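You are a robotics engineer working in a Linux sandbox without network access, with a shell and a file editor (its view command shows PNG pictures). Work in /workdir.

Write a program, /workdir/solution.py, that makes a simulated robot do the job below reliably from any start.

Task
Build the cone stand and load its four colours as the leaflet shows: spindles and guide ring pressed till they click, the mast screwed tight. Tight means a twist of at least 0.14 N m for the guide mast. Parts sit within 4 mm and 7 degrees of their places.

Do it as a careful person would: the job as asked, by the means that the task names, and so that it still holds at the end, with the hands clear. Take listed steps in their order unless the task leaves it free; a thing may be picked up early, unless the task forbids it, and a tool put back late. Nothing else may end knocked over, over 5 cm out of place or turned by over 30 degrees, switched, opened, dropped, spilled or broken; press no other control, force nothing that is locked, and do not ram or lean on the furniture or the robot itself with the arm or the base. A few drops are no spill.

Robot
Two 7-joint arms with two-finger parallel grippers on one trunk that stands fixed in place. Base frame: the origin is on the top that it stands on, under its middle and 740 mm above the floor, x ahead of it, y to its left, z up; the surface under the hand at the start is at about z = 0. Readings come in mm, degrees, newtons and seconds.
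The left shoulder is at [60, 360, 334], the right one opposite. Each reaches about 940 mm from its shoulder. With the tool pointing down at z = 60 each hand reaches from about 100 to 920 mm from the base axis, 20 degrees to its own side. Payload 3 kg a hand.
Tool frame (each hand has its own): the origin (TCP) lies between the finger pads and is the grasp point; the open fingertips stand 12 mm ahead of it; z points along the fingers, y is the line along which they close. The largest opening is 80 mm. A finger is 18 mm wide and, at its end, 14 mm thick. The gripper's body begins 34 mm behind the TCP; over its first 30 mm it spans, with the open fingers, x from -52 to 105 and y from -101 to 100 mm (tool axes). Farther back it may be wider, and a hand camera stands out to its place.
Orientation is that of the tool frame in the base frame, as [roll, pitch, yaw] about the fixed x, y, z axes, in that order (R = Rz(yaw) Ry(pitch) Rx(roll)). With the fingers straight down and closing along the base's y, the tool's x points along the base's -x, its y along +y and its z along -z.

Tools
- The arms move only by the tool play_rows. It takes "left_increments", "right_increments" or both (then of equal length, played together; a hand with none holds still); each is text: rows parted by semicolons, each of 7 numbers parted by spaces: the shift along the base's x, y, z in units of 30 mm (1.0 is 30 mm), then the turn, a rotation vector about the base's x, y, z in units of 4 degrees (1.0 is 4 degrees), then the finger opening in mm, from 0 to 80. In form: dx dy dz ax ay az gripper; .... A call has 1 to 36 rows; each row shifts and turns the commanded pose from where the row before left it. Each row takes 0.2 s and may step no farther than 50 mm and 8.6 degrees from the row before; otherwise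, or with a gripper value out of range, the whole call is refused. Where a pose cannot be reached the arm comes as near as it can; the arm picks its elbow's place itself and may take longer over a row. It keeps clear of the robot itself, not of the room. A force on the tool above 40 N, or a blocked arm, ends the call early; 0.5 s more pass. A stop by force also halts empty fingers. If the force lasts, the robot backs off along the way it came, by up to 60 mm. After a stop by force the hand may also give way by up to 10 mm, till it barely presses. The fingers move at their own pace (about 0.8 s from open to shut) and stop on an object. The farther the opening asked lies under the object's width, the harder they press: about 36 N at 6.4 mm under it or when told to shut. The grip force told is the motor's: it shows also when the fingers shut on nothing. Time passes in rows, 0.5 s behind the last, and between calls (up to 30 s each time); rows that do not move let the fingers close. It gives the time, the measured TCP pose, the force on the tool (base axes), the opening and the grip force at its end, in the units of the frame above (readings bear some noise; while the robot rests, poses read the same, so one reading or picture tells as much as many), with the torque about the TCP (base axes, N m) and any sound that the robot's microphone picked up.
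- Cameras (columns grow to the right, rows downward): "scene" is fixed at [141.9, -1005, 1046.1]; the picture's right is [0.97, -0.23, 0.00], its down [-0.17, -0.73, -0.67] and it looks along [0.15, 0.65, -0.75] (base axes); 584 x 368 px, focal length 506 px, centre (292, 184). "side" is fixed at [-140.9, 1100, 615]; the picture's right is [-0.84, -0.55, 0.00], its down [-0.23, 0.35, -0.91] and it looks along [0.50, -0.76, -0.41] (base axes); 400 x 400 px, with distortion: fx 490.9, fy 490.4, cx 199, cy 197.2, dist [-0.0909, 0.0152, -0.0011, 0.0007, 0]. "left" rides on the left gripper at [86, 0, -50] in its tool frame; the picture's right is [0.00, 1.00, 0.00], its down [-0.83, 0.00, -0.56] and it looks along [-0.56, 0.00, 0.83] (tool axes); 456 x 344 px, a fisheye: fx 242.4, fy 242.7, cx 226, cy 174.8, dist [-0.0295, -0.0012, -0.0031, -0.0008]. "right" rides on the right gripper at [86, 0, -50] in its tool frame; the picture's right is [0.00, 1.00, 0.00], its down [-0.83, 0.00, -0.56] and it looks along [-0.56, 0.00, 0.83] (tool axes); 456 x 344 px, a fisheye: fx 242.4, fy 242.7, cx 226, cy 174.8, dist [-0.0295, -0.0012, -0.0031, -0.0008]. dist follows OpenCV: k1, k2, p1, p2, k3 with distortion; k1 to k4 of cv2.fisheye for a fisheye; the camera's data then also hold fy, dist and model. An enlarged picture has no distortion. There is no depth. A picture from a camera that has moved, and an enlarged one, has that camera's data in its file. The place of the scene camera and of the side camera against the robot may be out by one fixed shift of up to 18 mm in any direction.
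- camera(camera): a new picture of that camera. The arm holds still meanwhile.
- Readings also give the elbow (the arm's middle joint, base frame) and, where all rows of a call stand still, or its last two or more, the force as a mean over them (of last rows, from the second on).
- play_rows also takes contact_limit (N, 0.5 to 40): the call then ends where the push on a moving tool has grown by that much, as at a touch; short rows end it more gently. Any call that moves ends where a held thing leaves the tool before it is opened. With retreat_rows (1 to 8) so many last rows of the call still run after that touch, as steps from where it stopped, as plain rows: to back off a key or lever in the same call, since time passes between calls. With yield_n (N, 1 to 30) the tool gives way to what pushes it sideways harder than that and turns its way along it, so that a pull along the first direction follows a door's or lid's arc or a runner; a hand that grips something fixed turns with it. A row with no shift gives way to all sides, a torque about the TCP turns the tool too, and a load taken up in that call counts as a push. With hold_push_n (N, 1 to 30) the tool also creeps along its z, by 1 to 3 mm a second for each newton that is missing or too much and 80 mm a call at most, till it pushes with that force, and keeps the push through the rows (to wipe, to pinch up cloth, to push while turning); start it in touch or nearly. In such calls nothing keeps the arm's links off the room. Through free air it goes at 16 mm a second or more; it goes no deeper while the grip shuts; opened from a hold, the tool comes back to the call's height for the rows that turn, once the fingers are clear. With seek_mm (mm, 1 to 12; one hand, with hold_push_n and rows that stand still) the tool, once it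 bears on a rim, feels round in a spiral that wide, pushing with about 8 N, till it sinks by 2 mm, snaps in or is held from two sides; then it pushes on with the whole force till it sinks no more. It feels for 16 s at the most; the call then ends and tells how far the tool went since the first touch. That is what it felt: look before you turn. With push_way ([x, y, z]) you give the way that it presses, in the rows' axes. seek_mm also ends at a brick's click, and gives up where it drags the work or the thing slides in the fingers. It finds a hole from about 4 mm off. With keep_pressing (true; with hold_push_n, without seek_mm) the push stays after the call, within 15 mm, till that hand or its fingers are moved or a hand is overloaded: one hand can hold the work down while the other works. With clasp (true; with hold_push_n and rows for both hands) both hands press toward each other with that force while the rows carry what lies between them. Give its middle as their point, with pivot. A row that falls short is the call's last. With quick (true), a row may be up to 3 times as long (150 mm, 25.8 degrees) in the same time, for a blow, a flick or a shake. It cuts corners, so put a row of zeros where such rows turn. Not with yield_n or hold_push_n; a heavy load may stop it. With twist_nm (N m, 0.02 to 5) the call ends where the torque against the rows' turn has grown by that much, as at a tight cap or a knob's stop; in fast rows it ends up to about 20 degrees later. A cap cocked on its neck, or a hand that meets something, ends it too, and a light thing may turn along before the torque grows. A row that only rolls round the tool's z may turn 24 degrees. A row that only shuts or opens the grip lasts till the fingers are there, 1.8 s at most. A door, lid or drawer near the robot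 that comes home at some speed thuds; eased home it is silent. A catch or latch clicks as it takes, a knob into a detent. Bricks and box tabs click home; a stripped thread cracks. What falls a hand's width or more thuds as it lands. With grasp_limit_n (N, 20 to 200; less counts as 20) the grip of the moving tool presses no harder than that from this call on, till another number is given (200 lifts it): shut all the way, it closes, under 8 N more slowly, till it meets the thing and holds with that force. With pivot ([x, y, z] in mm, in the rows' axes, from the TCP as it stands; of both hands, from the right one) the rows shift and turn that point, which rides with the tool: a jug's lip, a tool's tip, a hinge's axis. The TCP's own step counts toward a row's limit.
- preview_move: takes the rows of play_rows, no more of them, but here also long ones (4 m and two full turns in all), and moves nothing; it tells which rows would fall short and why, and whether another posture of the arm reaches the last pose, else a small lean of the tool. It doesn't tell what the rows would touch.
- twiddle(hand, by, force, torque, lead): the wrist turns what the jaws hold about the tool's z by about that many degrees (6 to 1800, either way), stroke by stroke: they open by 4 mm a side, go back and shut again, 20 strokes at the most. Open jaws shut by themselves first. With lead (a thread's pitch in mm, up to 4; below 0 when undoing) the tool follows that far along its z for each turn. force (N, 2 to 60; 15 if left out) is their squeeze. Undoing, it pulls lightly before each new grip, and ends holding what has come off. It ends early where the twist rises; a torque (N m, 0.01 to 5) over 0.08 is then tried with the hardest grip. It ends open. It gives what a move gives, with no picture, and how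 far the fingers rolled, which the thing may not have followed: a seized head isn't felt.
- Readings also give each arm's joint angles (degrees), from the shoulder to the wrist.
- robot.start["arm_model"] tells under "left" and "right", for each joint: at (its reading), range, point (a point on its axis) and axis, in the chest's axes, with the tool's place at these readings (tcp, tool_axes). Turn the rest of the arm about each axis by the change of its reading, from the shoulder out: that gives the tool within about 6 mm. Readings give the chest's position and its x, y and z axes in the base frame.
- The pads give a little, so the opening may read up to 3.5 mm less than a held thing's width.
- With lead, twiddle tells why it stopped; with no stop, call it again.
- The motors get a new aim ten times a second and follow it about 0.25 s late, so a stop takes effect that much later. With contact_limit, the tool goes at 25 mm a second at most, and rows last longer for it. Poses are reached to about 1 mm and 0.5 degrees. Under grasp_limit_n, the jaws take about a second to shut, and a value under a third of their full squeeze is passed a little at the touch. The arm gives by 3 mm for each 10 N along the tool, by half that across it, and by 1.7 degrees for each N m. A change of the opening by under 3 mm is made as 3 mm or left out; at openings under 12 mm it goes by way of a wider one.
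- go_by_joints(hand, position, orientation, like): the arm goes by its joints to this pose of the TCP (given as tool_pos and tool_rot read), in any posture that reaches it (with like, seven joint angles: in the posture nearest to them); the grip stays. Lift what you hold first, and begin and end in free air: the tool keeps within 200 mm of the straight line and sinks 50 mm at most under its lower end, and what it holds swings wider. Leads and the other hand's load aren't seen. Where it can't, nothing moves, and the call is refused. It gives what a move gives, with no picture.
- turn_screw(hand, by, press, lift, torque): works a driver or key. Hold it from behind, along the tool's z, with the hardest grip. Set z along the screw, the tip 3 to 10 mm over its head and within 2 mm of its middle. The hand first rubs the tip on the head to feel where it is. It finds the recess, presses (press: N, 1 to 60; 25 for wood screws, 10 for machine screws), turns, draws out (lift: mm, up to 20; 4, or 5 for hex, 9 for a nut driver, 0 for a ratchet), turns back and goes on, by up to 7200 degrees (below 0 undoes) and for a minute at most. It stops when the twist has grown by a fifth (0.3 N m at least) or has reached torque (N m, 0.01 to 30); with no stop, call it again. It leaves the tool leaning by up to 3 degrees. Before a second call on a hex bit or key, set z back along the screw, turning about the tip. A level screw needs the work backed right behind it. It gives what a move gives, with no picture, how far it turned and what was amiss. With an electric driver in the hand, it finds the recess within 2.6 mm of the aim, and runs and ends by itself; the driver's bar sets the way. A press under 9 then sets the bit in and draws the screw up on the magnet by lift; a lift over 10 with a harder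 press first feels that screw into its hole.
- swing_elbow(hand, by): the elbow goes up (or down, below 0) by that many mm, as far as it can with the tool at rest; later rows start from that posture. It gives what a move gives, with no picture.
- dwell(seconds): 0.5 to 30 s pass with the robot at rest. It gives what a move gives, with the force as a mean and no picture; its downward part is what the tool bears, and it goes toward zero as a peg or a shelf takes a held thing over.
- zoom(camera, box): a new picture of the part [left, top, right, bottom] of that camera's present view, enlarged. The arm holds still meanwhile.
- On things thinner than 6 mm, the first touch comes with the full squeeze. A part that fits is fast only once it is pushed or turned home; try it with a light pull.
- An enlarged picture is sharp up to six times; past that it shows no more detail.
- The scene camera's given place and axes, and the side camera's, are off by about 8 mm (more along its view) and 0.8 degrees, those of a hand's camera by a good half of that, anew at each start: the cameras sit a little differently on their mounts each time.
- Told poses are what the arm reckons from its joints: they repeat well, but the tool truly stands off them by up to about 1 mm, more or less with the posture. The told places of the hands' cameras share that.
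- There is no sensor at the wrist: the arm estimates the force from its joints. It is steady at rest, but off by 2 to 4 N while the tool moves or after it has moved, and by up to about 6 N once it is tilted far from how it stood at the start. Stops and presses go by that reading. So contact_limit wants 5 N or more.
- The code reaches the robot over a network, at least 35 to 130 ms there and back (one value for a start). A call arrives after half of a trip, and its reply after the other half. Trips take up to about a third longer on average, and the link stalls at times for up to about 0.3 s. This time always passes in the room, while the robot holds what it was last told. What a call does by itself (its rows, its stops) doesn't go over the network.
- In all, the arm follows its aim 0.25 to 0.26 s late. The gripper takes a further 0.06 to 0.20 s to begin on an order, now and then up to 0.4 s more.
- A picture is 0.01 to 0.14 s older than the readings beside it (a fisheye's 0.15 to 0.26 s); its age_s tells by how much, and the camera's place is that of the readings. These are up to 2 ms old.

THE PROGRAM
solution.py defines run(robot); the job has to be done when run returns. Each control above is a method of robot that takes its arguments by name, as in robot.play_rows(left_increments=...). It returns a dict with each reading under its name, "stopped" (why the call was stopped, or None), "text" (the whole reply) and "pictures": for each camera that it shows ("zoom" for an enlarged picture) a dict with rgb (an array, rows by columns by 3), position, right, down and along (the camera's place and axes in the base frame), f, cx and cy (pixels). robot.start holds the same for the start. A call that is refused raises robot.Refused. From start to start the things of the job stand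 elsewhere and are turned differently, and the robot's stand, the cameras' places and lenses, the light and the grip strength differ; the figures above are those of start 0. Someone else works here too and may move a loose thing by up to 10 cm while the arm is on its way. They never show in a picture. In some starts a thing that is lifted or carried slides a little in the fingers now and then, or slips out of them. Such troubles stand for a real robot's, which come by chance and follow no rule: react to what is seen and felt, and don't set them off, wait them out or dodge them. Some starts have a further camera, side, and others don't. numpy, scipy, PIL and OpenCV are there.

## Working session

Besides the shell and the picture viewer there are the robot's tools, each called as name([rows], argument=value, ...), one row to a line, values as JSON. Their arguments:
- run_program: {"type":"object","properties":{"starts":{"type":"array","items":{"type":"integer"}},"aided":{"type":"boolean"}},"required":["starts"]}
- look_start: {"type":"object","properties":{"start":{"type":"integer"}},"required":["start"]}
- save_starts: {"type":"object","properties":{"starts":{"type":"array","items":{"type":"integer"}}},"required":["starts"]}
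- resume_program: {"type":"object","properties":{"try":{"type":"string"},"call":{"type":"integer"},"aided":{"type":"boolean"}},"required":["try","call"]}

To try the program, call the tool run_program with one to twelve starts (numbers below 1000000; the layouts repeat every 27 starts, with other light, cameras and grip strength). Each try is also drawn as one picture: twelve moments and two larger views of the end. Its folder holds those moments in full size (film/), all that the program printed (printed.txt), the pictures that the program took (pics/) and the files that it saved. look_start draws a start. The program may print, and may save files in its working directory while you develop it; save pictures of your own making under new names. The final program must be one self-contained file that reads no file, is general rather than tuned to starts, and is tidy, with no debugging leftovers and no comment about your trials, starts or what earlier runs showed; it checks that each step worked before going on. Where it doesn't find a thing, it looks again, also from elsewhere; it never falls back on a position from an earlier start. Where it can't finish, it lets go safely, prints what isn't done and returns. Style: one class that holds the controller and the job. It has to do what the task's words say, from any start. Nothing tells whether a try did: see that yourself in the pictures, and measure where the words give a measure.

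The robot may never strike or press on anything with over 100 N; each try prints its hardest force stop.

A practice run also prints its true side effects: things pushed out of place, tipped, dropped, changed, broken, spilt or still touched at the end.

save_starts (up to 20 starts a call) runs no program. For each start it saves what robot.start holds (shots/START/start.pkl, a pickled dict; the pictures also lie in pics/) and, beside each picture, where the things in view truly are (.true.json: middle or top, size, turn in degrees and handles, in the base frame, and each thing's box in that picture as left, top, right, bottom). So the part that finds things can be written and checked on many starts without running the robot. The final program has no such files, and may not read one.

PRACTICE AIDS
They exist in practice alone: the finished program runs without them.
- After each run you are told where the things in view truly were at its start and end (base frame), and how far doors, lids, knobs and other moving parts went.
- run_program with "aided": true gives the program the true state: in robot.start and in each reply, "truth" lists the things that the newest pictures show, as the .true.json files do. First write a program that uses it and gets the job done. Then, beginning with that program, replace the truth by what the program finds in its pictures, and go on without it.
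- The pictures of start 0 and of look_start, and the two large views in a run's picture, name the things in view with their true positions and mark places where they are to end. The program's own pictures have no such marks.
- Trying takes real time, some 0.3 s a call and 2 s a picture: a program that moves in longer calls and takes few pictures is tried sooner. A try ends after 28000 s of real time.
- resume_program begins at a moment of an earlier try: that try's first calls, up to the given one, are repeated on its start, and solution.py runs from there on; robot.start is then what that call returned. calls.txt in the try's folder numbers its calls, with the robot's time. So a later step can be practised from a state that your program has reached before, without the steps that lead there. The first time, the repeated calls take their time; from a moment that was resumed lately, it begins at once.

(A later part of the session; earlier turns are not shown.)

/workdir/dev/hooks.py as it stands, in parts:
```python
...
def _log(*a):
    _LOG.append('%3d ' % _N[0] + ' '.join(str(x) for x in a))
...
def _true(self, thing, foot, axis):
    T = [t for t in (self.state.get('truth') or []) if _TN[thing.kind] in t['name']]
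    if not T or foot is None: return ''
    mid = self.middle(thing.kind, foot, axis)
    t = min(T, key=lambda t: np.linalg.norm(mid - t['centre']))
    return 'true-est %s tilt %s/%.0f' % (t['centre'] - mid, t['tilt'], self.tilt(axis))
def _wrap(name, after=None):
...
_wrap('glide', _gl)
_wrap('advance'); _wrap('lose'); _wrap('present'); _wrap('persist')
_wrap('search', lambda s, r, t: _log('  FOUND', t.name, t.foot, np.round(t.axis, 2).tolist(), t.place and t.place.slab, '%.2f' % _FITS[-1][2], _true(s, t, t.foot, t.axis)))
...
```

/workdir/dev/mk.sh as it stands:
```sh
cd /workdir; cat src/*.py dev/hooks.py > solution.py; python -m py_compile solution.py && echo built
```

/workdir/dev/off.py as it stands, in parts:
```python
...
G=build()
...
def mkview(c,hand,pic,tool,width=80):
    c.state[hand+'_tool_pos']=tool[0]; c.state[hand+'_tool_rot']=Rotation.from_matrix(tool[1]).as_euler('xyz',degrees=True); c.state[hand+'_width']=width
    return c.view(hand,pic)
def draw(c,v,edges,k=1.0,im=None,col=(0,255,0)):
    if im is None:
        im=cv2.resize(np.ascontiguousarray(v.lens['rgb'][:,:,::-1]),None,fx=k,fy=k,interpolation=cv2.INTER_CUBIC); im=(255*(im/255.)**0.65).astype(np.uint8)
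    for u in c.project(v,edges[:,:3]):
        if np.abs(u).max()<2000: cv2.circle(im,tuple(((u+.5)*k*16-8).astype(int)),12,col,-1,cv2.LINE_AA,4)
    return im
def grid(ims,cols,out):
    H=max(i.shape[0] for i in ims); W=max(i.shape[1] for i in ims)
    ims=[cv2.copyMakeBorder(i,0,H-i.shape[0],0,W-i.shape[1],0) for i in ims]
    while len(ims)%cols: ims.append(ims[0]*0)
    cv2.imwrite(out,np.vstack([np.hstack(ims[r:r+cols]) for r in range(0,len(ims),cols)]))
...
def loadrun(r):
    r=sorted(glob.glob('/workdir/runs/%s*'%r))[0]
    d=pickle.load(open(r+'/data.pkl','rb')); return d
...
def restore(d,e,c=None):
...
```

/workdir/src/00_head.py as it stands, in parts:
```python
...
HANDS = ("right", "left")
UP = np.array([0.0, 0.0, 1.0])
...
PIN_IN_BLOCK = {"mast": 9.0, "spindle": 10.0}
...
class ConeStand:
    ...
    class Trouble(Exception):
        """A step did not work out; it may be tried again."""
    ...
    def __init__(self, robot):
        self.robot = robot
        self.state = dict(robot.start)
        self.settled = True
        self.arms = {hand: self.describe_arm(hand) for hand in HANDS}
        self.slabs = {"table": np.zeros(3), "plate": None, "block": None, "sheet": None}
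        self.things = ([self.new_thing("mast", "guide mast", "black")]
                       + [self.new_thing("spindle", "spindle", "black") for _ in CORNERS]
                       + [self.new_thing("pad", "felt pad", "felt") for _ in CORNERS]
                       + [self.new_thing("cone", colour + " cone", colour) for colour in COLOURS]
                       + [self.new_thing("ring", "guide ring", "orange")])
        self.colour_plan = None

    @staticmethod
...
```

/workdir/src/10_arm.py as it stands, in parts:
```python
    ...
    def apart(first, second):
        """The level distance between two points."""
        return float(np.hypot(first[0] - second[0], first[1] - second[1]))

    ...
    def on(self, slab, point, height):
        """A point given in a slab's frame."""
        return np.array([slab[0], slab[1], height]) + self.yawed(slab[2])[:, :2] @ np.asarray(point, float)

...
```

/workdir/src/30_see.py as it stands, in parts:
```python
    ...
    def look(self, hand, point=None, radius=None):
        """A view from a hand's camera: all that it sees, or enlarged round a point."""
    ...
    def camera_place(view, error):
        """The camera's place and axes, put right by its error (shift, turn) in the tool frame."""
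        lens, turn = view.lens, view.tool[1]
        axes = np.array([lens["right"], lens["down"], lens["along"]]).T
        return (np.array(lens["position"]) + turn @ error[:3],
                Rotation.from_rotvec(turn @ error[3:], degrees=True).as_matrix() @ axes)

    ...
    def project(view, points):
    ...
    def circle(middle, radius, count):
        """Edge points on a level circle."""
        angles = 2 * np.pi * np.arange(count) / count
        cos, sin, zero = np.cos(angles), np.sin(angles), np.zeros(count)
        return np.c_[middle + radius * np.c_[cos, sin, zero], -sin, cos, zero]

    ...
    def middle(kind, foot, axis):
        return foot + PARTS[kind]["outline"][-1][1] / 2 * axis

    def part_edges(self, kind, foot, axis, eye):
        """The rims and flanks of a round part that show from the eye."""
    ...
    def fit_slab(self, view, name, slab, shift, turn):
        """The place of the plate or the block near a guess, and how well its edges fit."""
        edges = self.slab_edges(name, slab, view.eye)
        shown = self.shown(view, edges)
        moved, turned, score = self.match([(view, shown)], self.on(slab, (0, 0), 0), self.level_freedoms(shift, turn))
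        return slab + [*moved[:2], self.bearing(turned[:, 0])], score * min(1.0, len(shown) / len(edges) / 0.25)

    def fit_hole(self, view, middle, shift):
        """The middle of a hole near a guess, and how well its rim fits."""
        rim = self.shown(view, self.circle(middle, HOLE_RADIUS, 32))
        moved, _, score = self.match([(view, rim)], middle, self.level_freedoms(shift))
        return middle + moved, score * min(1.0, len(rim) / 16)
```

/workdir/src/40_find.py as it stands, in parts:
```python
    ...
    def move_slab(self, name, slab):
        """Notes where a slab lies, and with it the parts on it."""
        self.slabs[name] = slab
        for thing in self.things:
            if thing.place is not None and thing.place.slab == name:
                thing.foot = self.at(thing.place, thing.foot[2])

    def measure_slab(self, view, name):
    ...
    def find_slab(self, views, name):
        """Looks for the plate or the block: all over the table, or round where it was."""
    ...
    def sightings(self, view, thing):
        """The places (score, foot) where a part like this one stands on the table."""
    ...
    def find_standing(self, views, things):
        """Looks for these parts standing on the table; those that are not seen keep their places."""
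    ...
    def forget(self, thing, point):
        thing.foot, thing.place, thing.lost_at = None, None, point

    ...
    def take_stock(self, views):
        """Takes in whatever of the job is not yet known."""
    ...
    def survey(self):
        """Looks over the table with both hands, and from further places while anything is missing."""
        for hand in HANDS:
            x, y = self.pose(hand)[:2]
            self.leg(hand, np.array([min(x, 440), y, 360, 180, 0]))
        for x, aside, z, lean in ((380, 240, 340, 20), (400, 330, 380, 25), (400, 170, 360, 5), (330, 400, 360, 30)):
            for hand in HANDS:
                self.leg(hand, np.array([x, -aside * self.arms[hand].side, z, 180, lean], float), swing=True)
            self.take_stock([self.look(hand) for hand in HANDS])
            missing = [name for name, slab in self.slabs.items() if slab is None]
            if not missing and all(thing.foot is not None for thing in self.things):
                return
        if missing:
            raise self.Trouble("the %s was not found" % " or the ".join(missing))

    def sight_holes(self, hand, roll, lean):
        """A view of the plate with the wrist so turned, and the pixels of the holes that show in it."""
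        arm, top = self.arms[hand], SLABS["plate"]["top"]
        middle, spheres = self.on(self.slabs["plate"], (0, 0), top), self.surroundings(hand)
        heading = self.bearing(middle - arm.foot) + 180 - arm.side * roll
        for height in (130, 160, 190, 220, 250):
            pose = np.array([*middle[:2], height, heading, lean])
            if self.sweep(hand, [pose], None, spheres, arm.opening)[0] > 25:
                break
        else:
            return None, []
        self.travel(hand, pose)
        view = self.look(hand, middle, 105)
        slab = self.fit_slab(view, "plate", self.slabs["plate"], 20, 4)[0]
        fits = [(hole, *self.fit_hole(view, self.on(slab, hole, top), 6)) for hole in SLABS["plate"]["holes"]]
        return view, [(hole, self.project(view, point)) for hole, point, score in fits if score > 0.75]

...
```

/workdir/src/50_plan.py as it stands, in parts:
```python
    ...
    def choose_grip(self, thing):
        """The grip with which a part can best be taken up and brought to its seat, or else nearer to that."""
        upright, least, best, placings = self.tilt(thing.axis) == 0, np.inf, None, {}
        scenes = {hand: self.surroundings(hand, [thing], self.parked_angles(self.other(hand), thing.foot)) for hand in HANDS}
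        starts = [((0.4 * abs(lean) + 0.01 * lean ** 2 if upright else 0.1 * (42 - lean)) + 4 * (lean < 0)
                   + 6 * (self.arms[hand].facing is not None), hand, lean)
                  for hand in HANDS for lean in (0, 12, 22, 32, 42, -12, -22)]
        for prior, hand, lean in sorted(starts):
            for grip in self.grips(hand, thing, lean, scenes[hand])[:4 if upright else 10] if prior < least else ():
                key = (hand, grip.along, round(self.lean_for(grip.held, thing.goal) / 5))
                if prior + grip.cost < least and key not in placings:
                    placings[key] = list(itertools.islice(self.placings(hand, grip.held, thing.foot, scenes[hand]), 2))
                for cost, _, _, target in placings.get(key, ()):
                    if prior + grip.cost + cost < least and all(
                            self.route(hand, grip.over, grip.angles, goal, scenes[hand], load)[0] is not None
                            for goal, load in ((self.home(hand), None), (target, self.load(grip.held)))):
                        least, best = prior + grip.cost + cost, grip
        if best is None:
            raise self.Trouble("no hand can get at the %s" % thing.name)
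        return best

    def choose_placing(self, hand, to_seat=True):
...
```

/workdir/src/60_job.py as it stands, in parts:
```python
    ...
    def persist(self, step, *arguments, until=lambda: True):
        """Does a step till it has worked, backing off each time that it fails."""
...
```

View /workdir/runs/026_start9/film.png

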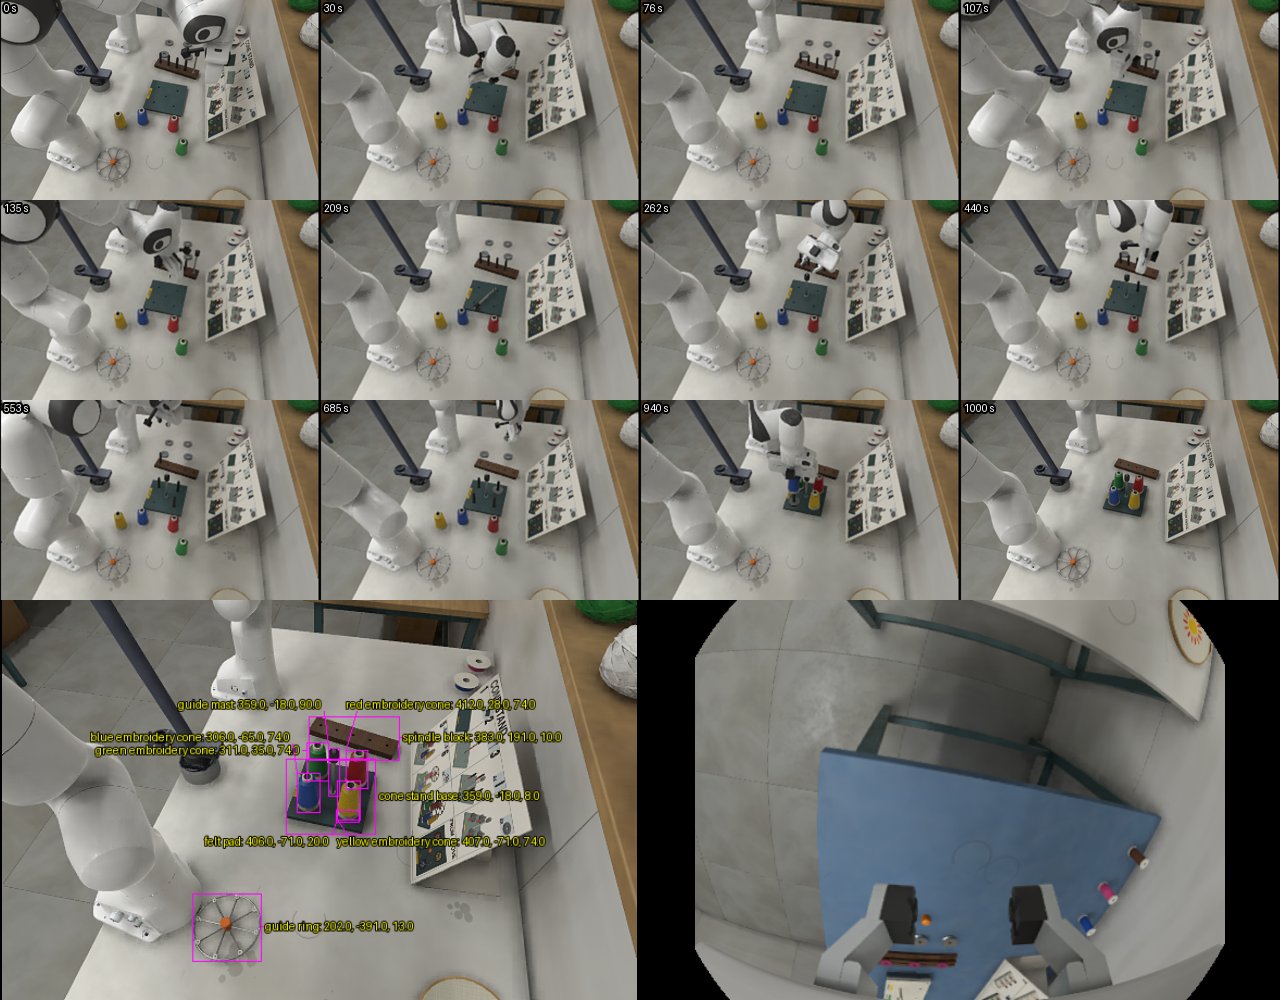

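```bash
cd /workdir; cat > /tmp/e.py <<'E'
import sys; sys.path.insert(0,'dev'); from ed import sub
sub('00_head.py','''        self.colour_plan = None
''','''        self.colour_plan, self.overviews = None, []
''')
sub('40_find.py','''            self.take_stock([self.look(hand) for hand in HANDS])
''','''            self.overviews += [self.look(hand) for hand in HANDS]
            self.take_stock(self.overviews[-2:])
''')
sub('40_find.py','''    def sight_holes(self, hand, roll, lean):
''','''    def review(self):
        """Goes over the survey's views again, now that the cameras are calibrated."""
        for view in self.overviews:
            view.eye, view.axes = self.camera_place(view, self.arms[view.hand].camera_error)
        self.find_slab(self.overviews, "block")
        self.find_standing(self.overviews, [thing for thing in self.things if thing.kind not in PIN_IN_BLOCK])

    def sight_holes(self, hand, roll, lean):
''')
sub('60_job.py','''        for thing in self.things:
            if thing.foot is None:
                self.persist(self.search, thing)
''','''        self.review()
        for thing in self.things:
            if thing.foot is None:
                self.persist(self.search, thing)
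''')
sub('50_plan.py','''        if best is None:
            raise self.Trouble("no hand can get at the %s" % thing.name)
''','''        if best is None:
            self.forget(thing, self.middle(thing.kind, thing.foot, thing.axis))
            raise self.Trouble("no hand can get at the %s" % thing.name)
''')
E
python /tmp/e.py
cat >> dev/hooks.py <<'E'
E
python - <<'E'
s=open('/workdir/dev/hooks.py').read()
s=s.replace("_wrap('advance');","_wrap('review', lambda s, r: _log('review', s.slabs['block'], [(t.name[0], _true(s, t, t.foot, t.axis)[9:27]) for t in s.things[5:]]))\n_wrap('advance');")
open('/workdir/dev/hooks.py','w').write(s)
E
sh dev/mk.sh; cd dev; cat > t25.py <<'E'
from off import *
for r in sys.argv[1:]:
    d=loadrun(r); V=d['views']; sv=[e for e in V if e['tag'] in('survey','<listcomp>')][:8]
    e=[e for e in V if e['tag']=='approach'][0]
    err={h:[x for x in V if x['hand']==h and x['n']>e['n']-1][0]['snap']['err'] for h in G['HANDS'] if any(x['hand']==h and x['n']>e['n']-1 for x in V)}
    c,_=restore(d,e)
    for h in G['HANDS']: c.arms[h].white=None; c.arms[h].camera_error=np.zeros(6)
    c.overviews=[mkview(c,x['hand'],x['pic'],x['tool']) for x in sv if x['n']<20 and x['pic'].get('model')=='fisheye']
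    for h in err: c.arms[h].camera_error=err[h]
    T=[t for x in sv for t in (x['truth'] or [])]+list(d['start'].get('truth') or [])
    def errs():
        o=[]
        for t in c.things[5:]:
            if t.foot is None: o.append(-1); continue
            o.append(min(c.apart(t.foot,u['centre']) for u in T))
        return np.round(o)
    a=errs(); b0=c.slabs['block'].copy(); t0=time.time(); c.review(); print(r,len(c.overviews),a,errs(),b0,c.slabs['block'],round(time.time()-t0))
E
python t25.py 026_start9 023_start15 023_start17 023_start19 023_start20 023_start22 023_start23
```

```text
built
026_start9 2 [3. 4. 3. 2. 5. 5. 6. 4. 7.] [1. 2. 2. 0. 3. 1. 3. 2. 3.] [379.04 193.25 168.1 ] [381.75 191.1  166.98] 7
023_start15 2 [3. 3. 4. 2. 3. 6. 3. 4. 5.] [2. 3. 1. 2. 1. 2. 2. 1. 2.] [380.95 187.66 174.01] [380.73 185.56 174.57] 6
023_start17 4 [ 2.  1.  2. 48.  4.  9.  3. 13. 10.] [3. 2. 2. 3. 4. 2. 2. 2. 2.] [388.77 212.46  -1.45] [390.07 210.44  -1.65] 9
023_start19 6 [ 3.  2.  5.  3.  9.  6.  8.  8. 11.] [2. 1. 2. 3. 2. 1. 2. 2. 3.] [343.92 183.98   0.98] [345.62 188.33   2.6 ] 17
023_start20 2 [9. 8. 9. 8. 2. 3. 9. 2. 3.] [1. 2. 2. 3. 1. 1. 9. 1. 1.] [300.37 205.39 176.73] [285.63 204.24 176.65] 4
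023_start22 6 [ 2.  1.  2. 74.  4.  5. 15.  5.  6.] [ 1.  1.  2. 58.  1.  1.  1.  2.  2.] [293.74 187.86   2.07] [289.52 184.98   1.37] 17
023_start23 2 [ 4. 11.  8.  7.  4. 11.  7.  8. 17.] [1. 4. 3. 3. 2. 1. 2. 2. 2.] [353.06 225.48 176.8 ] [350.81 215.02 176.84] 6
```

```bash
cd /workdir/dev; cat >> t25.py <<'E'
    if len(sys.argv)==2:
        print([t.foot for t in c.things[5:9]]); print({tuple(u['centre']) for u in T if 'pad' in u['name']})
        for v in c.overviews: print(v.hand,v.tool[0],[(round(s,2),f[:2].round()) for s,f in c.sightings(v,c.things[5])])
        grid([draw(c,v,np.vstack([c.part_edges('pad',t.foot,UP,v.eye) for t in c.things[5:9]])[::4],1.3) for v in c.overviews if v.hand=='left'],2,'/tmp/a.png')
E
python t25.py 023_start22
```

```text
023_start22 6 [ 2.  1.  2. 74.  4.  5. 15.  5.  6.] [ 1.  1.  2. 58.  1.  1.  1.  2.  2.] [293.74 187.86   2.07] [289.52 184.98   1.37] 11
[array([233.13, 292.29,   0.  ]), array([448.52, 289.64,   0.  ]), array([421.4 , 428.17,   0.  ]), array([260.94, 239.96,   0.  ])]
{(422.0, 430.0, 5.0), (449.0, 290.0, 5.0), (279.0, 426.0, 5.0), (232.0, 293.0, 5.0)}
right [ 380.  -239.7  339.6] [(np.float64(0.59), array([448., 282.])), (np.float64(0.56), array([266., 241.])), (np.float64(0.59), array([233., 285.]))]
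left [380.5 240.3 339.8] [(np.float64(0.79), array([233., 292.])), (np.float64(0.78), array([279., 423.])), (np.float64(0.74), array([420., 427.])), (np.float64(0.71), array([448., 289.]))]
right [ 399.7 -330.1  379.8] [(np.float64(0.61), array([448., 281.])), (np.float64(0.53), array([263., 245.])), (np.float64(0.54), array([234., 286.]))]
left [400.4 330.3 379.9] [(np.float64(0.81), array([278., 424.])), (np.float64(0.79), array([233., 293.])), (np.float64(0.78), array([449., 290.])), (np.float64(0.77), array([421., 428.]))]
right [ 400.1 -170.2  359.9] [(np.float64(0.58), array([452., 287.])), (np.float64(0.63), array([234., 293.])), (np.float64(0.51), array([261., 240.]))]
left [399.8 170.3 360. ] [(np.float64(0.77), array([279., 422.])), (np.float64(0.73), array([448., 289.])), (np.float64(0.7), array([420., 427.])), (np.float64(0.76), array([233., 292.])), (np.float64(0.64), array([ 394., -169.]))]
```

```bash
cd /workdir; cat > /tmp/e.py <<'E'
import sys; sys.path.insert(0,'dev'); from ed import sub
sub('40_find.py','''        self.find_standing(self.overviews, [thing for thing in self.things if thing.kind not in PIN_IN_BLOCK])
''','''        loose = [thing for thing in self.things if thing.kind not in PIN_IN_BLOCK]
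        for thing in loose:
            self.forget(thing, thing.foot)
        self.find_standing(self.overviews, loose)
''')
E
python /tmp/e.py; sh dev/mk.sh; cd dev; python t25.py 023_start22 023_start17
```

```text
built
023_start22 6 [ 2.  1.  2. 74.  4.  5. 15.  5.  6.] [3. 1. 1. 2. 1. 1. 1. 2. 2.] [293.74 187.86   2.07] [289.52 184.98   1.37] 12
023_start17 4 [ 2.  1.  2. 48.  4.  9.  3. 13. 10.] [3. 3. 2. 2. 4. 2. 2. 2. 2.] [388.77 212.46  -1.45] [390.07 210.44  -1.65] 7
```

run_program(starts=[36,41,43,45,51,52,53,54])

```text
start 36: the program ran to its end; ended at 631 s after 403 calls; force stops 0; side effects: none; picture: runs/027_start36/film.png
truly, at the start (base frame, mm): cone stand base middle [358.0, -19.0, 8.0], turned -93.0 degrees; felt pad middle [292.0, 304.0, 5.0], turned -74.0 degrees; red embroidery cone middle [421.0, -186.0, 50.0], turned -89.0 degrees; felt pad middle [303.0, 418.0, 5.0], turned -55.0 degrees; yellow embroidery cone middle [181.0, -213.0, 50.0], turned -123.0 degrees; felt pad middle [437.0, 311.0, 5.0], turned -109.0 degrees; green embroidery cone middle [471.0, -285.0, 50.0], turned -77.0 degrees; felt pad middle [421.0, 427.0, 5.0], turned -113.0 degrees; blue embroidery cone middle [276.0, -176.0, 50.0], turned -90.0 degrees; cone spindle middle [285.0, 214.0, 52.0], turned -103.0 degrees; cone spindle middle [334.0, 203.0, 52.0], turned -103.0 degrees; cone spindle middle [383.0, 192.0, 52.0], turned -103.0 degrees; cone spindle middle [431.0, 180.0, 52.0], turned -103.0 degrees; guide mast middle [480.0, 169.0, 95.0], turned -103.0 degrees; guide ring middle [202.0, -391.0, 13.0], turned -92.0 degrees; cone stand leaflet middle [654.0, -13.0, 133.0], turned -87.0 degrees
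truly, at the end (base frame, mm): cone stand base middle [358.0, -19.0, 8.0], turned -93.0 degrees; felt pad middle [292.0, 304.0, 5.0], turned -74.0 degrees; red embroidery cone middle [421.0, -186.0, 50.0], turned -89.0 degrees; felt pad middle [303.0, 418.0, 5.0], turned -55.0 degrees; yellow embroidery cone middle [181.0, -213.0, 50.0], turned -123.0 degrees; felt pad middle [437.0, 311.0, 5.0], turned -109.0 degrees; green embroidery cone middle [471.0, -285.0, 50.0], turned -77.0 degrees; felt pad middle [421.0, 427.0, 5.0], turned -113.0 degrees; blue embroidery cone middle [276.0, -176.0, 50.0], turned -90.0 degrees; cone spindle middle [285.0, 214.0, 52.0], turned -103.0 degrees; cone spindle middle [334.0, 203.0, 52.0], turned -103.0 degrees; cone spindle middle [383.0, 192.0, 52.0], turned -103.0 degrees; cone spindle middle [431.0, 180.0, 52.0], turned -103.0 degrees; guide mast middle [480.0, 169.0, 95.0], turned -103.0 degrees; guide ring middle [202.0, -391.0, 13.0], turned -92.0 degrees; spindle block middle [383.0, 192.0, 10.0], turned -103.0 degrees
Trying again: the left camera could not be calibrated
Trying again: the left camera could not be calibrated
Trying again: the left camera could not be calibrated
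Trying again: the left camera could not be calibrated
Trying again: the left camera could not be calibrated
Trying again: the left camera could not be calibrated
Trying again: the left camera could not be calibrated
Trying again: the left camera could not be calibrated
Trying again: the left camera could not be calibrated
Trying again: the left camera could not be calibrated
Trying again: the left camera could not be calibrated
Trying again: the left camera could not be calibrated
Stopping: too many attempts at one step
Not done: guide mast, spindle, spindle, spindle, spindle, felt pad, felt pad, felt pad, felt pad, red cone, yellow cone, green cone, blue cone, guide ring

start 41: the program ran to its end; ended at 1086 s after 554 calls; force stops 0; side effects: none; picture: runs/027_start41/film.png
truly, at the start (base frame, mm): cone stand base middle [335.0, 12.0, 8.0], turned -103.0 degrees; felt pad middle [295.0, 301.0, 5.0], turned -91.0 degrees; red embroidery cone middle [365.0, -157.0, 50.0], turned -84.0 degrees; felt pad middle [192.0, 284.0, 5.0], turned -96.0 degrees; yellow embroidery cone middle [179.0, -283.0, 50.0], turned -126.0 degrees; felt pad middle [373.0, 299.0, 5.0], turned -90.0 degrees; green embroidery cone middle [367.0, -239.0, 50.0], turned -69.0 degrees; felt pad middle [478.0, 420.0, 5.0], turned -59.0 degrees; blue embroidery cone middle [273.0, -193.0, 50.0], turned -101.0 degrees; cone spindle middle [205.0, 201.0, 52.0], turned -92.0 degrees; cone spindle middle [255.0, 199.0, 52.0], turned -92.0 degrees; cone spindle middle [305.0, 197.0, 52.0], turned -92.0 degrees; cone spindle middle [355.0, 195.0, 52.0], turned -92.0 degrees; guide mast middle [405.0, 193.0, 95.0], turned -92.0 degrees; guide ring middle [468.0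, -398.0, 13.0], turned -83.0 degrees; cone stand leaflet middle [632.0, 87.0, 133.0], turned -82.0 degrees
truly, at the end (base frame, mm): cone stand base middle [335.0, 12.0, 8.0], turned -103.0 degrees; felt pad middle [395.0, 50.0, 20.0], turned -59.0 degrees; red embroidery cone middle [394.0, 48.0, 74.0], turned -53.0 degrees; felt pad middle [275.0, -25.0, 20.0], turned -169.0 degrees; yellow embroidery cone middle [370.0, -47.0, 74.0], turned -169.0 degrees; felt pad middle [297.0, 72.0, 20.0], turned -164.0 degrees; green embroidery cone middle [297.0, 70.0, 74.0], turned -23.0 degrees; felt pad middle [371.0, -49.0, 20.0], turned -163.0 degrees; blue embroidery cone middle [274.0, -27.0, 74.0], turned -129.0 degrees; cone spindle middle [275.0, -25.0, 48.0], turned -149.0 degrees; cone spindle middle [298.0, 72.0, 47.0], turned 32.0 degrees; cone spindle middle [371.0, -49.0, 48.0], turned -102.0 degrees; cone spindle middle [395.0, 49.0, 47.0], turned -58.0 degrees; guide mast middle [335.0, 12.0, 90.0], turned -117.0 degrees; guide ring middle [335.0, 12.0, 178.0], turned -13.0 degrees; hooped cloth middle [686.0, -492.0, 5.0], turned -89.0 degrees
Trying again: the felt pad slipped out of the left hand
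The cone stand is built and loaded.

start 43: the program ran to its end; ended at 1222 s after 639 calls; force stops 0; side effects: none; picture: runs/027_start43/film.png
truly, at the start (base frame, mm): cone stand base middle [336.0, 37.0, 8.0], turned -90.0 degrees; felt pad middle [275.0, 294.0, 5.0], turned -97.0 degrees; red embroidery cone middle [419.0, -174.0, 50.0], turned -115.0 degrees; felt pad middle [257.0, 425.0, 5.0], turned -93.0 degrees; yellow embroidery cone middle [320.0, -270.0, 50.0], turned -99.0 degrees; felt pad middle [440.0, 308.0, 5.0], turned -99.0 degrees; green embroidery cone middle [419.0, -275.0, 50.0], turned -87.0 degrees; felt pad middle [352.0, 322.0, 5.0], turned -88.0 degrees; blue embroidery cone middle [227.0, -176.0, 50.0], turned -91.0 degrees; cone spindle middle [242.0, 186.0, 52.0], turned -83.0 degrees; cone spindle middle [292.0, 192.0, 52.0], turned -83.0 degrees; cone spindle middle [341.0, 199.0, 52.0], turned -83.0 degrees; cone spindle middle [391.0, 205.0, 52.0], turned -83.0 degrees; guide mast middle [440.0, 212.0, 95.0], turned -83.0 degrees; guide ring middle [291.0, -452.0, 13.0], turned -119.0 degrees; cone stand leaflet middle [615.0, -80.0, 133.0], turned -82.0 degrees
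truly, at the end (base frame, mm): cone stand base middle [335.0, 36.0, 8.0], turned -90.0 degrees; felt pad middle [386.0, 86.0, 20.0], turned -68.0 degrees; red embroidery cone middle [387.0, 85.0, 74.0], turned -54.0 degrees; felt pad middle [286.0, -14.0, 20.0], turned 165.0 degrees; yellow embroidery cone middle [386.0, -14.0, 74.0], turned -130.0 degrees; felt pad middle [285.0, 86.0, 20.0], turned -160.0 degrees; green embroidery cone middle [285.0, 86.0, 74.0], turned -26.0 degrees; felt pad middle [386.0, -14.0, 20.0], turned -44.0 degrees; blue embroidery cone middle [285.0, -14.0, 74.0], turned -105.0 degrees; cone spindle middle [286.0, -14.0, 47.0], turned -104.0 degrees; cone spindle middle [285.0, 86.0, 48.0], turned -112.0 degrees; cone spindle middle [385.0, -14.0, 48.0], turned -134.0 degrees; cone spindle middle [385.0, 86.0, 47.0], turned -134.0 degrees; guide mast middle [335.0, 36.0, 90.0], turned -75.0 degrees; guide ring middle [335.0, 36.0, 178.0], turned -44.0 degrees; cone stand leaflet middle [615.0, -80.0, 133.0], turned -82.0 degrees
Trying again: no hand can get at the felt pad
Trying again: no hand can get at the felt pad
Trying again: no hand can get at the felt pad
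The cone stand is built and loaded.

start 45: the program ran to its end; ended at 1020 s after 518 calls; force stops 0; side effects: none; picture: runs/027_start45/film.png
truly, at the start (base frame, mm): cone stand base middle [345.0, 54.0, 8.0], turned -77.0 degrees; felt pad middle [223.0, 368.0, 5.0], turned -88.0 degrees; red embroidery cone middle [384.0, -142.0, 50.0], turned -84.0 degrees; felt pad middle [302.0, 462.0, 5.0], turned -106.0 degrees; yellow embroidery cone middle [179.0, -228.0, 50.0], turned -90.0 degrees; felt pad middle [482.0, 341.0, 5.0], turned -96.0 degrees; green embroidery cone middle [350.0, -224.0, 50.0], turned -74.0 degrees; felt pad middle [379.0, 362.0, 5.0], turned -92.0 degrees; blue embroidery cone middle [255.0, -116.0, 50.0], turned -59.0 degrees; cone spindle middle [172.0, 225.0, 52.0], turned -91.0 degrees; cone spindle middle [222.0, 225.0, 52.0], turned -91.0 degrees; cone spindle middle [272.0, 224.0, 52.0], turned -91.0 degrees; cone spindle middle [322.0, 223.0, 52.0], turned -91.0 degrees; guide mast middle [372.0, 223.0, 95.0], turned -91.0 degrees; guide ring middle [330.0, -394.0, 13.0], turned -65.0 degrees; cone stand leaflet middle [632.0, 64.0, 133.0], turned -100.0 degrees
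truly, at the end (base frame, mm): cone stand base middle [345.0, 54.0, 8.0], turned -77.0 degrees; felt pad middle [383.0, 114.0, 20.0], turned -75.0 degrees; red embroidery cone middle [383.0, 114.0, 74.0], turned -101.0 degrees; felt pad middle [307.0, -5.0, 20.0], turned 147.0 degrees; yellow embroidery cone middle [405.0, 17.0, 74.0], turned -62.0 degrees; felt pad middle [286.0, 92.0, 20.0], turned -128.0 degrees; green embroidery cone middle [286.0, 92.0, 74.0], turned 4.0 degrees; felt pad middle [405.0, 16.0, 20.0], turned -50.0 degrees; blue embroidery cone middle [307.0, -6.0, 74.0], turned -61.0 degrees; cone spindle middle [307.0, -5.0, 47.0], turned -122.0 degrees; cone spindle middle [286.0, 92.0, 47.0], turned 72.0 degrees; cone spindle middle [405.0, 17.0, 47.0], turned 148.0 degrees; cone spindle middle [383.0, 114.0, 47.0], turned -33.0 degrees; guide mast middle [345.0, 54.0, 90.0], turned -91.0 degrees; guide ring middle [345.0, 54.0, 178.0], turned -31.0 degrees; yarn cake middle [740.0, 429.0, 550.0], turned -93.0 degrees
The cone stand is built and loaded.

start 51: the program ran to its end; ended at 1263 s after 643 calls; force stops 0; side effects: none; picture: runs/027_start51/film.png
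truly, at the start (base frame, mm): cone stand base middle [302.0, 32.0, 8.0], turned -94.0 degrees; felt pad middle [206.0, 312.0, 5.0], turned -90.0 degrees; red embroidery cone middle [412.0, -187.0, 50.0], turned -117.0 degrees; felt pad middle [253.0, 412.0, 5.0], turned -110.0 degrees; yellow embroidery cone middle [201.0, -171.0, 50.0], turned -103.0 degrees; felt pad middle [396.0, 299.0, 5.0], turned -106.0 degrees; green embroidery cone middle [310.0, -239.0, 50.0], turned -90.0 degrees; felt pad middle [492.0, 293.0, 5.0], turned -96.0 degrees; blue embroidery cone middle [283.0, -146.0, 50.0], turned -94.0 degrees; cone spindle middle [205.0, 186.0, 52.0], turned -84.0 degrees; cone spindle middle [255.0, 191.0, 52.0], turned -84.0 degrees; cone spindle middle [305.0, 196.0, 52.0], turned -84.0 degrees; cone spindle middle [354.0, 202.0, 52.0], turned -84.0 degrees; guide mast middle [404.0, 207.0, 95.0], turned -84.0 degrees; guide ring middle [270.0, -371.0, 13.0], turned -88.0 degrees; cone stand leaflet middle [663.0, 69.0, 133.0], turned -90.0 degrees
truly, at the end (base frame, mm): cone stand base middle [301.0, 32.0, 8.0], turned -94.0 degrees; felt pad middle [347.0, -22.0, 20.0], turned -139.0 degrees; red embroidery cone middle [355.0, 80.0, 74.0], turned -56.0 degrees; felt pad middle [355.0, 78.0, 20.0], turned -129.0 degrees; yellow embroidery cone middle [347.0, -22.0, 74.0], turned -77.0 degrees; felt pad middle [248.0, -14.0, 20.0], turned -108.0 degrees; green embroidery cone middle [256.0, 85.0, 74.0], turned -34.0 degrees; felt pad middle [255.0, 86.0, 20.0], turned -129.0 degrees; blue embroidery cone middle [247.0, -13.0, 74.0], turned -128.0 degrees; cone spindle middle [248.0, -14.0, 47.0], turned -155.0 degrees; cone spindle middle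 [255.0, 86.0, 47.0], turned 42.0 degrees; cone spindle middle [348.0, -21.0, 47.0], turned -111.0 degrees; cone spindle middle [355.0, 78.0, 47.0], turned -49.0 degrees; guide mast middle [301.0, 32.0, 90.0], turned 176.0 degrees; guide ring middle [301.0, 32.0, 178.0], turned -51.0 degrees; yarn cake middle [740.0, -370.0, 550.0], turned -95.0 degrees
Trying again: the spindle slipped out of the right hand
The cone stand is built and loaded.

start 52: the program ran to its end; ended at 1019 s after 537 calls; force stops 0; side effects: none; picture: runs/027_start52/film.png
truly, at the start (base frame, mm): cone stand base middle [373.0, 37.0, 8.0], turned -92.0 degrees; felt pad middle [201.0, 305.0, 5.0], turned -112.0 degrees; red embroidery cone middle [447.0, -123.0, 50.0], turned -107.0 degrees; felt pad middle [300.0, 380.0, 5.0], turned -118.0 degrees; yellow embroidery cone middle [312.0, -267.0, 50.0], turned -79.0 degrees; felt pad middle [517.0, 278.0, 5.0], turned -62.0 degrees; green embroidery cone middle [411.0, -255.0, 50.0], turned -127.0 degrees; felt pad middle [478.0, 393.0, 5.0], turned -80.0 degrees; blue embroidery cone middle [269.0, -178.0, 50.0], turned -64.0 degrees; cone spindle middle [225.0, 207.0, 52.0], turned -87.0 degrees; cone spindle middle [275.0, 210.0, 52.0], turned -87.0 degrees; cone spindle middle [324.0, 212.0, 52.0], turned -87.0 degrees; cone spindle middle [374.0, 215.0, 52.0], turned -87.0 degrees; guide mast middle [424.0, 217.0, 95.0], turned -87.0 degrees; guide ring middle [325.0, -418.0, 13.0], turned -86.0 degrees; cone stand leaflet middle [644.0, -54.0, 133.0], turned -77.0 degrees
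truly, at the end (base frame, mm): cone stand base middle [372.0, 37.0, 8.0], turned -92.0 degrees; felt pad middle [420.0, -15.0, 20.0], turned -122.0 degrees; red embroidery cone middle [424.0, 85.0, 74.0], turned -64.0 degrees; felt pad middle [424.0, 85.0, 20.0], turned -120.0 degrees; yellow embroidery cone middle [420.0, -16.0, 74.0], turned -111.0 degrees; felt pad middle [324.0, 89.0, 20.0], turned -92.0 degrees; green embroidery cone middle [323.0, 87.0, 74.0], turned -73.0 degrees; felt pad middle [321.0, -12.0, 20.0], turned -81.0 degrees; blue embroidery cone middle [320.0, -11.0, 74.0], turned -81.0 degrees; cone spindle middle [321.0, -11.0, 47.0], turned -108.0 degrees; cone spindle middle [324.0, 89.0, 47.0], turned 43.0 degrees; cone spindle middle [421.0, -15.0, 47.0], turned -152.0 degrees; cone spindle middle [424.0, 85.0, 47.0], turned -47.0 degrees; guide mast middle [372.0, 37.0, 90.0], turned -103.0 degrees; guide ring middle [372.0, 37.0, 178.0], turned -47.0 degrees; yarn cake middle [740.0, 379.0, 550.0], turned -93.0 degrees
Trying again: the felt pad slipped out of the left hand
The cone stand is built and loaded.

start 53: the program ran to its end; ended at 883 s after 422 calls; force stops 0; side effects: none; picture: runs/027_start53/film.png
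truly, at the start (base frame, mm): cone stand base middle [325.0, 11.0, 8.0], turned -99.0 degrees; felt pad middle [184.0, 298.0, 5.0], turned -112.0 degrees; red embroidery cone middle [375.0, -154.0, 50.0], turned -83.0 degrees; felt pad middle [274.0, 299.0, 5.0], turned -108.0 degrees; yellow embroidery cone middle [164.0, -169.0, 50.0], turned -60.0 degrees; felt pad middle [395.0, 300.0, 5.0], turned -106.0 degrees; green embroidery cone middle [418.0, -248.0, 50.0], turned -123.0 degrees; felt pad middle [282.0, 422.0, 5.0], turned -92.0 degrees; blue embroidery cone middle [278.0, -174.0, 50.0], turned -84.0 degrees; cone spindle middle [296.0, 203.0, 52.0], turned -92.0 degrees; cone spindle middle [346.0, 201.0, 52.0], turned -92.0 degrees; cone spindle middle [396.0, 200.0, 52.0], turned -92.0 degrees; cone spindle middle [446.0, 198.0, 52.0], turned -92.0 degrees; guide mast middle [496.0, 196.0, 95.0], turned -92.0 degrees; guide ring middle [407.0, -446.0, 13.0], turned -96.0 degrees; cone stand leaflet middle [664.0, -98.0, 133.0], turned -97.0 degrees
truly, at the end (base frame, mm): cone stand base middle [325.0, 11.0, 8.0], turned -99.0 degrees; felt pad middle [541.0, -526.0, 5.0], turned 52.0 degrees; red embroidery cone middle [375.0, -154.0, 50.0], turned -83.0 degrees; felt pad middle [367.0, -47.0, 20.0], turned -57.0 degrees; yellow embroidery cone middle [164.0, -169.0, 50.0], turned -60.0 degrees; felt pad middle [283.0, 68.0, 20.0], turned -174.0 degrees; green embroidery cone middle [418.0, -248.0, 50.0], turned -123.0 degrees; felt pad middle [382.0, 52.0, 20.0], turned -130.0 degrees; blue embroidery cone middle [278.0, -174.0, 50.0], turned -84.0 degrees; cone spindle middle [268.0, -31.0, 47.0], turned -113.0 degrees; cone spindle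 middle [283.0, 68.0, 47.0], turned 36.0 degrees; cone spindle middle [367.0, -46.0, 47.0], turned -99.0 degrees; cone spindle middle [382.0, 52.0, 47.0], turned -54.0 degrees; guide mast middle [325.0, 11.0, 90.0], turned -80.0 degrees; guide ring middle [407.0, -446.0, 13.0], turned -96.0 degrees; hooped cloth middle [686.0, -492.0, 5.0], turned -89.0 degrees
Trying again: the felt pad slipped out of the left hand
Trying again: the felt pad did not go down to its place
Trying again: there is nowhere to put the felt pad
Trying again: there is nowhere to put the felt pad
Trying again: the right hand did not get to its pose
Trying again: the right hand did not get to its pose
Trying again: the right hand did not get to its pose
Trying again: the right hand did not get to its pose
Trying again: the right hand did not get to its pose
Trying again: the right hand did not get to its pose
Trying again: the right hand did not get to its pose
Trying again: the right hand did not get to its pose
Stopping: too many attempts at one step
Not done: felt pad, red cone, yellow cone, green cone, blue cone, guide ring

start 54: the program ran to its end; ended at 702 s after 422 calls; force stops 0; side effects: none; picture: runs/027_start54/film.png
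truly, at the start (base frame, mm): cone stand base middle [363.0, 11.0, 8.0], turned -85.0 degrees; felt pad middle [164.0, 253.0, 5.0], turned -68.0 degrees; red embroidery cone middle [445.0, -143.0, 50.0], turned -72.0 degrees; felt pad middle [298.0, 392.0, 5.0], turned -55.0 degrees; yellow embroidery cone middle [241.0, -270.0, 50.0], turned -78.0 degrees; felt pad middle [371.0, 291.0, 5.0], turned -83.0 degrees; green embroidery cone middle [464.0, -266.0, 50.0], turned -76.0 degrees; felt pad middle [487.0, 374.0, 5.0], turned -116.0 degrees; blue embroidery cone middle [329.0, -158.0, 50.0], turned -102.0 degrees; cone spindle middle [259.0, 206.0, 52.0], turned -98.0 degrees; cone spindle middle [309.0, 199.0, 52.0], turned -98.0 degrees; cone spindle middle [358.0, 192.0, 52.0], turned -98.0 degrees; cone spindle middle [408.0, 185.0, 52.0], turned -98.0 degrees; guide mast middle [457.0, 178.0, 95.0], turned -98.0 degrees; guide ring middle [270.0, -436.0, 13.0], turned -107.0 degrees; cone stand leaflet middle [636.0, -91.0, 133.0], turned -96.0 degrees
truly, at the end (base frame, mm): cone stand base middle [363.0, 11.0, 8.0], turned -85.0 degrees; felt pad middle [164.0, 253.0, 5.0], turned -68.0 degrees; red embroidery cone middle [445.0, -143.0, 50.0], turned -72.0 degrees; felt pad middle [298.0, 392.0, 5.0], turned -55.0 degrees; yellow embroidery cone middle [241.0, -270.0, 50.0], turned -78.0 degrees; felt pad middle [371.0, 291.0, 5.0], turned -83.0 degrees; green embroidery cone middle [464.0, -266.0, 50.0], turned -76.0 degrees; felt pad middle [487.0, 374.0, 5.0], turned -116.0 degrees; blue embroidery cone middle [329.0, -158.0, 50.0], turned -102.0 degrees; cone spindle middle [259.0, 206.0, 52.0], turned -98.0 degrees; cone spindle middle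 [309.0, 199.0, 52.0], turned -98.0 degrees; cone spindle middle [358.0, 192.0, 52.0], turned -98.0 degrees; cone spindle middle [408.0, 185.0, 52.0], turned -98.0 degrees; guide mast middle [457.0, 178.0, 95.0], turned -98.0 degrees; guide ring middle [270.0, -436.0, 13.0], turned -107.0 degrees; yarn cake middle [740.0, -370.0, 550.0], turned -95.0 degrees
Trying again: the right camera could not be calibrated
Trying again: the right camera could not be calibrated
Trying again: the right camera could not be calibrated
Trying again: the right camera could not be calibrated
Trying again: the right camera could not be calibrated
Trying again: the right camera could not be calibrated
Trying again: the right camera could not be calibrated
Trying again: the right camera could not be calibrated
Trying again: the right camera could not be calibrated
Trying again: the right camera could not be calibrated
Trying again: the right camera could not be calibrated
Trying again: the right camera could not be calibrated
Stopping: too many attempts at one step
Not done: guide mast, spindle, spindle, spindle, spindle, felt pad, felt pad, felt pad, felt pad, red cone, yellow cone, green cone, blue cone, guide ring
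```

```bash
cd /workdir/dev; cat > t26.py <<'E'
from off import *
from scipy.optimize import least_squares
r,hand=sys.argv[1:3]
d=loadrun(r); V=[e for e in d['views'] if e['tag']=='sight_holes' and e['hand']==hand][:5]
ims=[];sighted=[]
for e in V:
    c,v=restore(d,e)
    slab,sc=c.fit_slab(v,'plate',c.slabs['plate'],20,4)
    fits=[(h,*c.fit_hole(v,c.on(slab,h,15),6)) for h in G['SLABS']['plate']['holes']]
    print(e['n'],c.slabs['plate'],slab,'%.2f'%sc,[(round(s,2),(p-c.on(slab,h,15))[:2].round(1).tolist()) for h,p,s in fits])
    sighted.append((v,[(h,c.project(v,p)) for h,p,s in fits if s>0.75]))
    ims.append(draw(c,v,np.vstack([c.circle(p,4.2,12) for h,p,s in fits]),0.6))
grid(ims,3,'/tmp/a.png')
def misses(values):
    rows=[0.04*values[:3],0.4*values[3:6],0.25*values[9:]]
    for (view,holes),offset in zip(sighted,values[9:].reshape(-1,3)):
        view.eye,view.axes=c.camera_place(view,values[:6])
        for hole,pixel in holes:
            point=c.on(values[6:9],hole,15)+offset
            rows.append((c.project(view,point)-pixel)*np.linalg.norm(point-view.eye)/view.lens['f'])
    return np.concatenate(rows)
fit=least_squares(misses,np.r_[np.zeros(6),c.slabs['plate'],np.zeros(3*len(sighted))],loss='soft_l1',f_scale=0.4)
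print(sum(len(h) for _,h in sighted),fit.x,np.percentile(np.abs(fit.fun),85)); print(fit.fun)
E
python t26.py 027_start36 left; cp /tmp/a.png /tmp/b.png; python t26.py 027_start54 right
```

```text
32 [355.65 -25.33  -2.79] [357.19 -20.9   -4.67] 0.28 [(0.93, [-2.7, 6.0]), (0.74, [-6.0, 3.6]), (0.19, [2.3, 5.9]), (0.95, [-0.1, 1.3]), (0.32, [2.0, 6.0])]
38 [355.65 -25.33  -2.79] [352.38 -26.31  -1.98] 0.33 [(0.83, [2.9, 6.0]), (0.94, [0.7, 1.4]), (0.35, [-2.6, 6.0]), (0.5, [6.0, 3.9]), (0.19, [5.5, 3.8])]
43 [355.65 -25.33  -2.79] [353.96 -11.29  -4.41] 0.36 [(0.9, [4.1, -6.0]), (0.23, [-5.5, -3.5]), (0.94, [1.0, -1.6]), (0.16, [1.8, -6.0]), (0.32, [6.0, -3.0])]
49 [355.65 -25.33  -2.79] [359.76 -21.24  -2.51] 0.30 [(0.94, [3.5, 5.1]), (0.9, [0.5, 0.4]), (0.39, [-1.5, 6.0]), (0.8, [6.0, 2.0]), (0.19, [6.0, 6.0])]
55 [355.65 -25.33  -2.79] [364.91 -27.32  -4.44] 0.33 [(0.95, [-4.2, 6.0]), (0.29, [-6.0, 3.2]), (0.21, [-3.3, 3.3]), (0.96, [-1.4, 1.5]), (0.23, [0.5, 6.0])]
11 [  2.11  -1.79 -14.32  -0.39   0.53  -0.38 358.29 -18.65  -3.33   0.34  -0.44  -0.91  -0.17  -0.16   0.43   0.     0.94  -0.27  -0.4   -0.34   0.26   0.22
   0.11  -0.59] 0.22307245648500648
[ 0.08 -0.07 -0.57 -0.15  0.21 -0.15  0.09 -0.11 -0.23 -0.04 -0.04  0.11  0.    0.24 -0.07 -0.1  -0.09  0.07  0.05  0.03 -0.15  0.16  0.14 -0.16 -0.16  0.18
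  0.04 -0.17 -0.04 -0.03  0.1   0.02 -0.05  0.24  0.77 -0.28 -0.03  0.02 -0.62 -0.05 -0.09  0.06  0.12]
52 [364.33  10.83   5.11] [357.15   8.78   3.91] 0.29 [(0.93, [5.5, 4.4]), (0.92, [0.5, 0.5]), (0.19, [-1.8, 2.4]), (0.18, [6.0, 0.2]), (0.16, [2.4, 6.0])]
58 [364.33  10.83   5.11] [364.31  16.06   5.1 ] 0.32 [(0.89, [5.7, -5.5]), (0.19, [2.1, -6.0]), (0.95, [1.2, -1.8]), (0.15, [6.0, -1.8]), (0.37, [6.0, -1.9])]
63 [364.33  10.83   5.11] [370.38  17.44   5.43] 0.37 [(0.94, [-5.5, 3.4]), (0.85, [-6.0, 0.1]), (0.2, [-6.0, 5.0]), (0.95, [-2.1, 0.7]), (0.83, [-3.0, 6.0])]
69 [364.33  10.83   5.11] [358.91   2.76   6.6 ] 0.31 [(0.94, [2.5, 6.0]), (0.91, [-0.2, 0.8]), (0.16, [-4.5, 1.5]), (0.5, [6.0, 3.6]), (0.19, [6.0, 4.4])]
75 [364.33  10.83   5.11] [365.25  11.7    5.42] 0.35 [(0.95, [-4.7, -6.0]), (0.2, [-6.0, -2.7]), (0.39, [-6.0, -3.2]), (0.17, [2.2, -1.0]), (0.97, [-1.3, -2.0])]
12 [ 13.9   -2.34 -11.05  -0.33  -0.48   0.44 363.76  10.46   4.8    0.01   0.15  -0.32   0.22   0.08  -0.75   0.07  -0.49   0.88  -0.34  -0.22  -0.31   0.05
   0.48   0.05] 0.18500906214055407
[ 0.56 -0.09 -0.44 -0.13 -0.19  0.17  0.    0.04 -0.08  0.05  0.02 -0.19  0.02 -0.12  0.22 -0.09 -0.06 -0.08  0.01  0.12  0.01 -0.18 -0.08  0.16  0.07 -0.01
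 -0.17 -0.    0.18 -0.83  0.06  0.68 -0.14 -0.12  0.08  0.13 -0.03  0.02  0.14 -0.04 -0.14  0.16  0.04 -0.13 -0.03]
```

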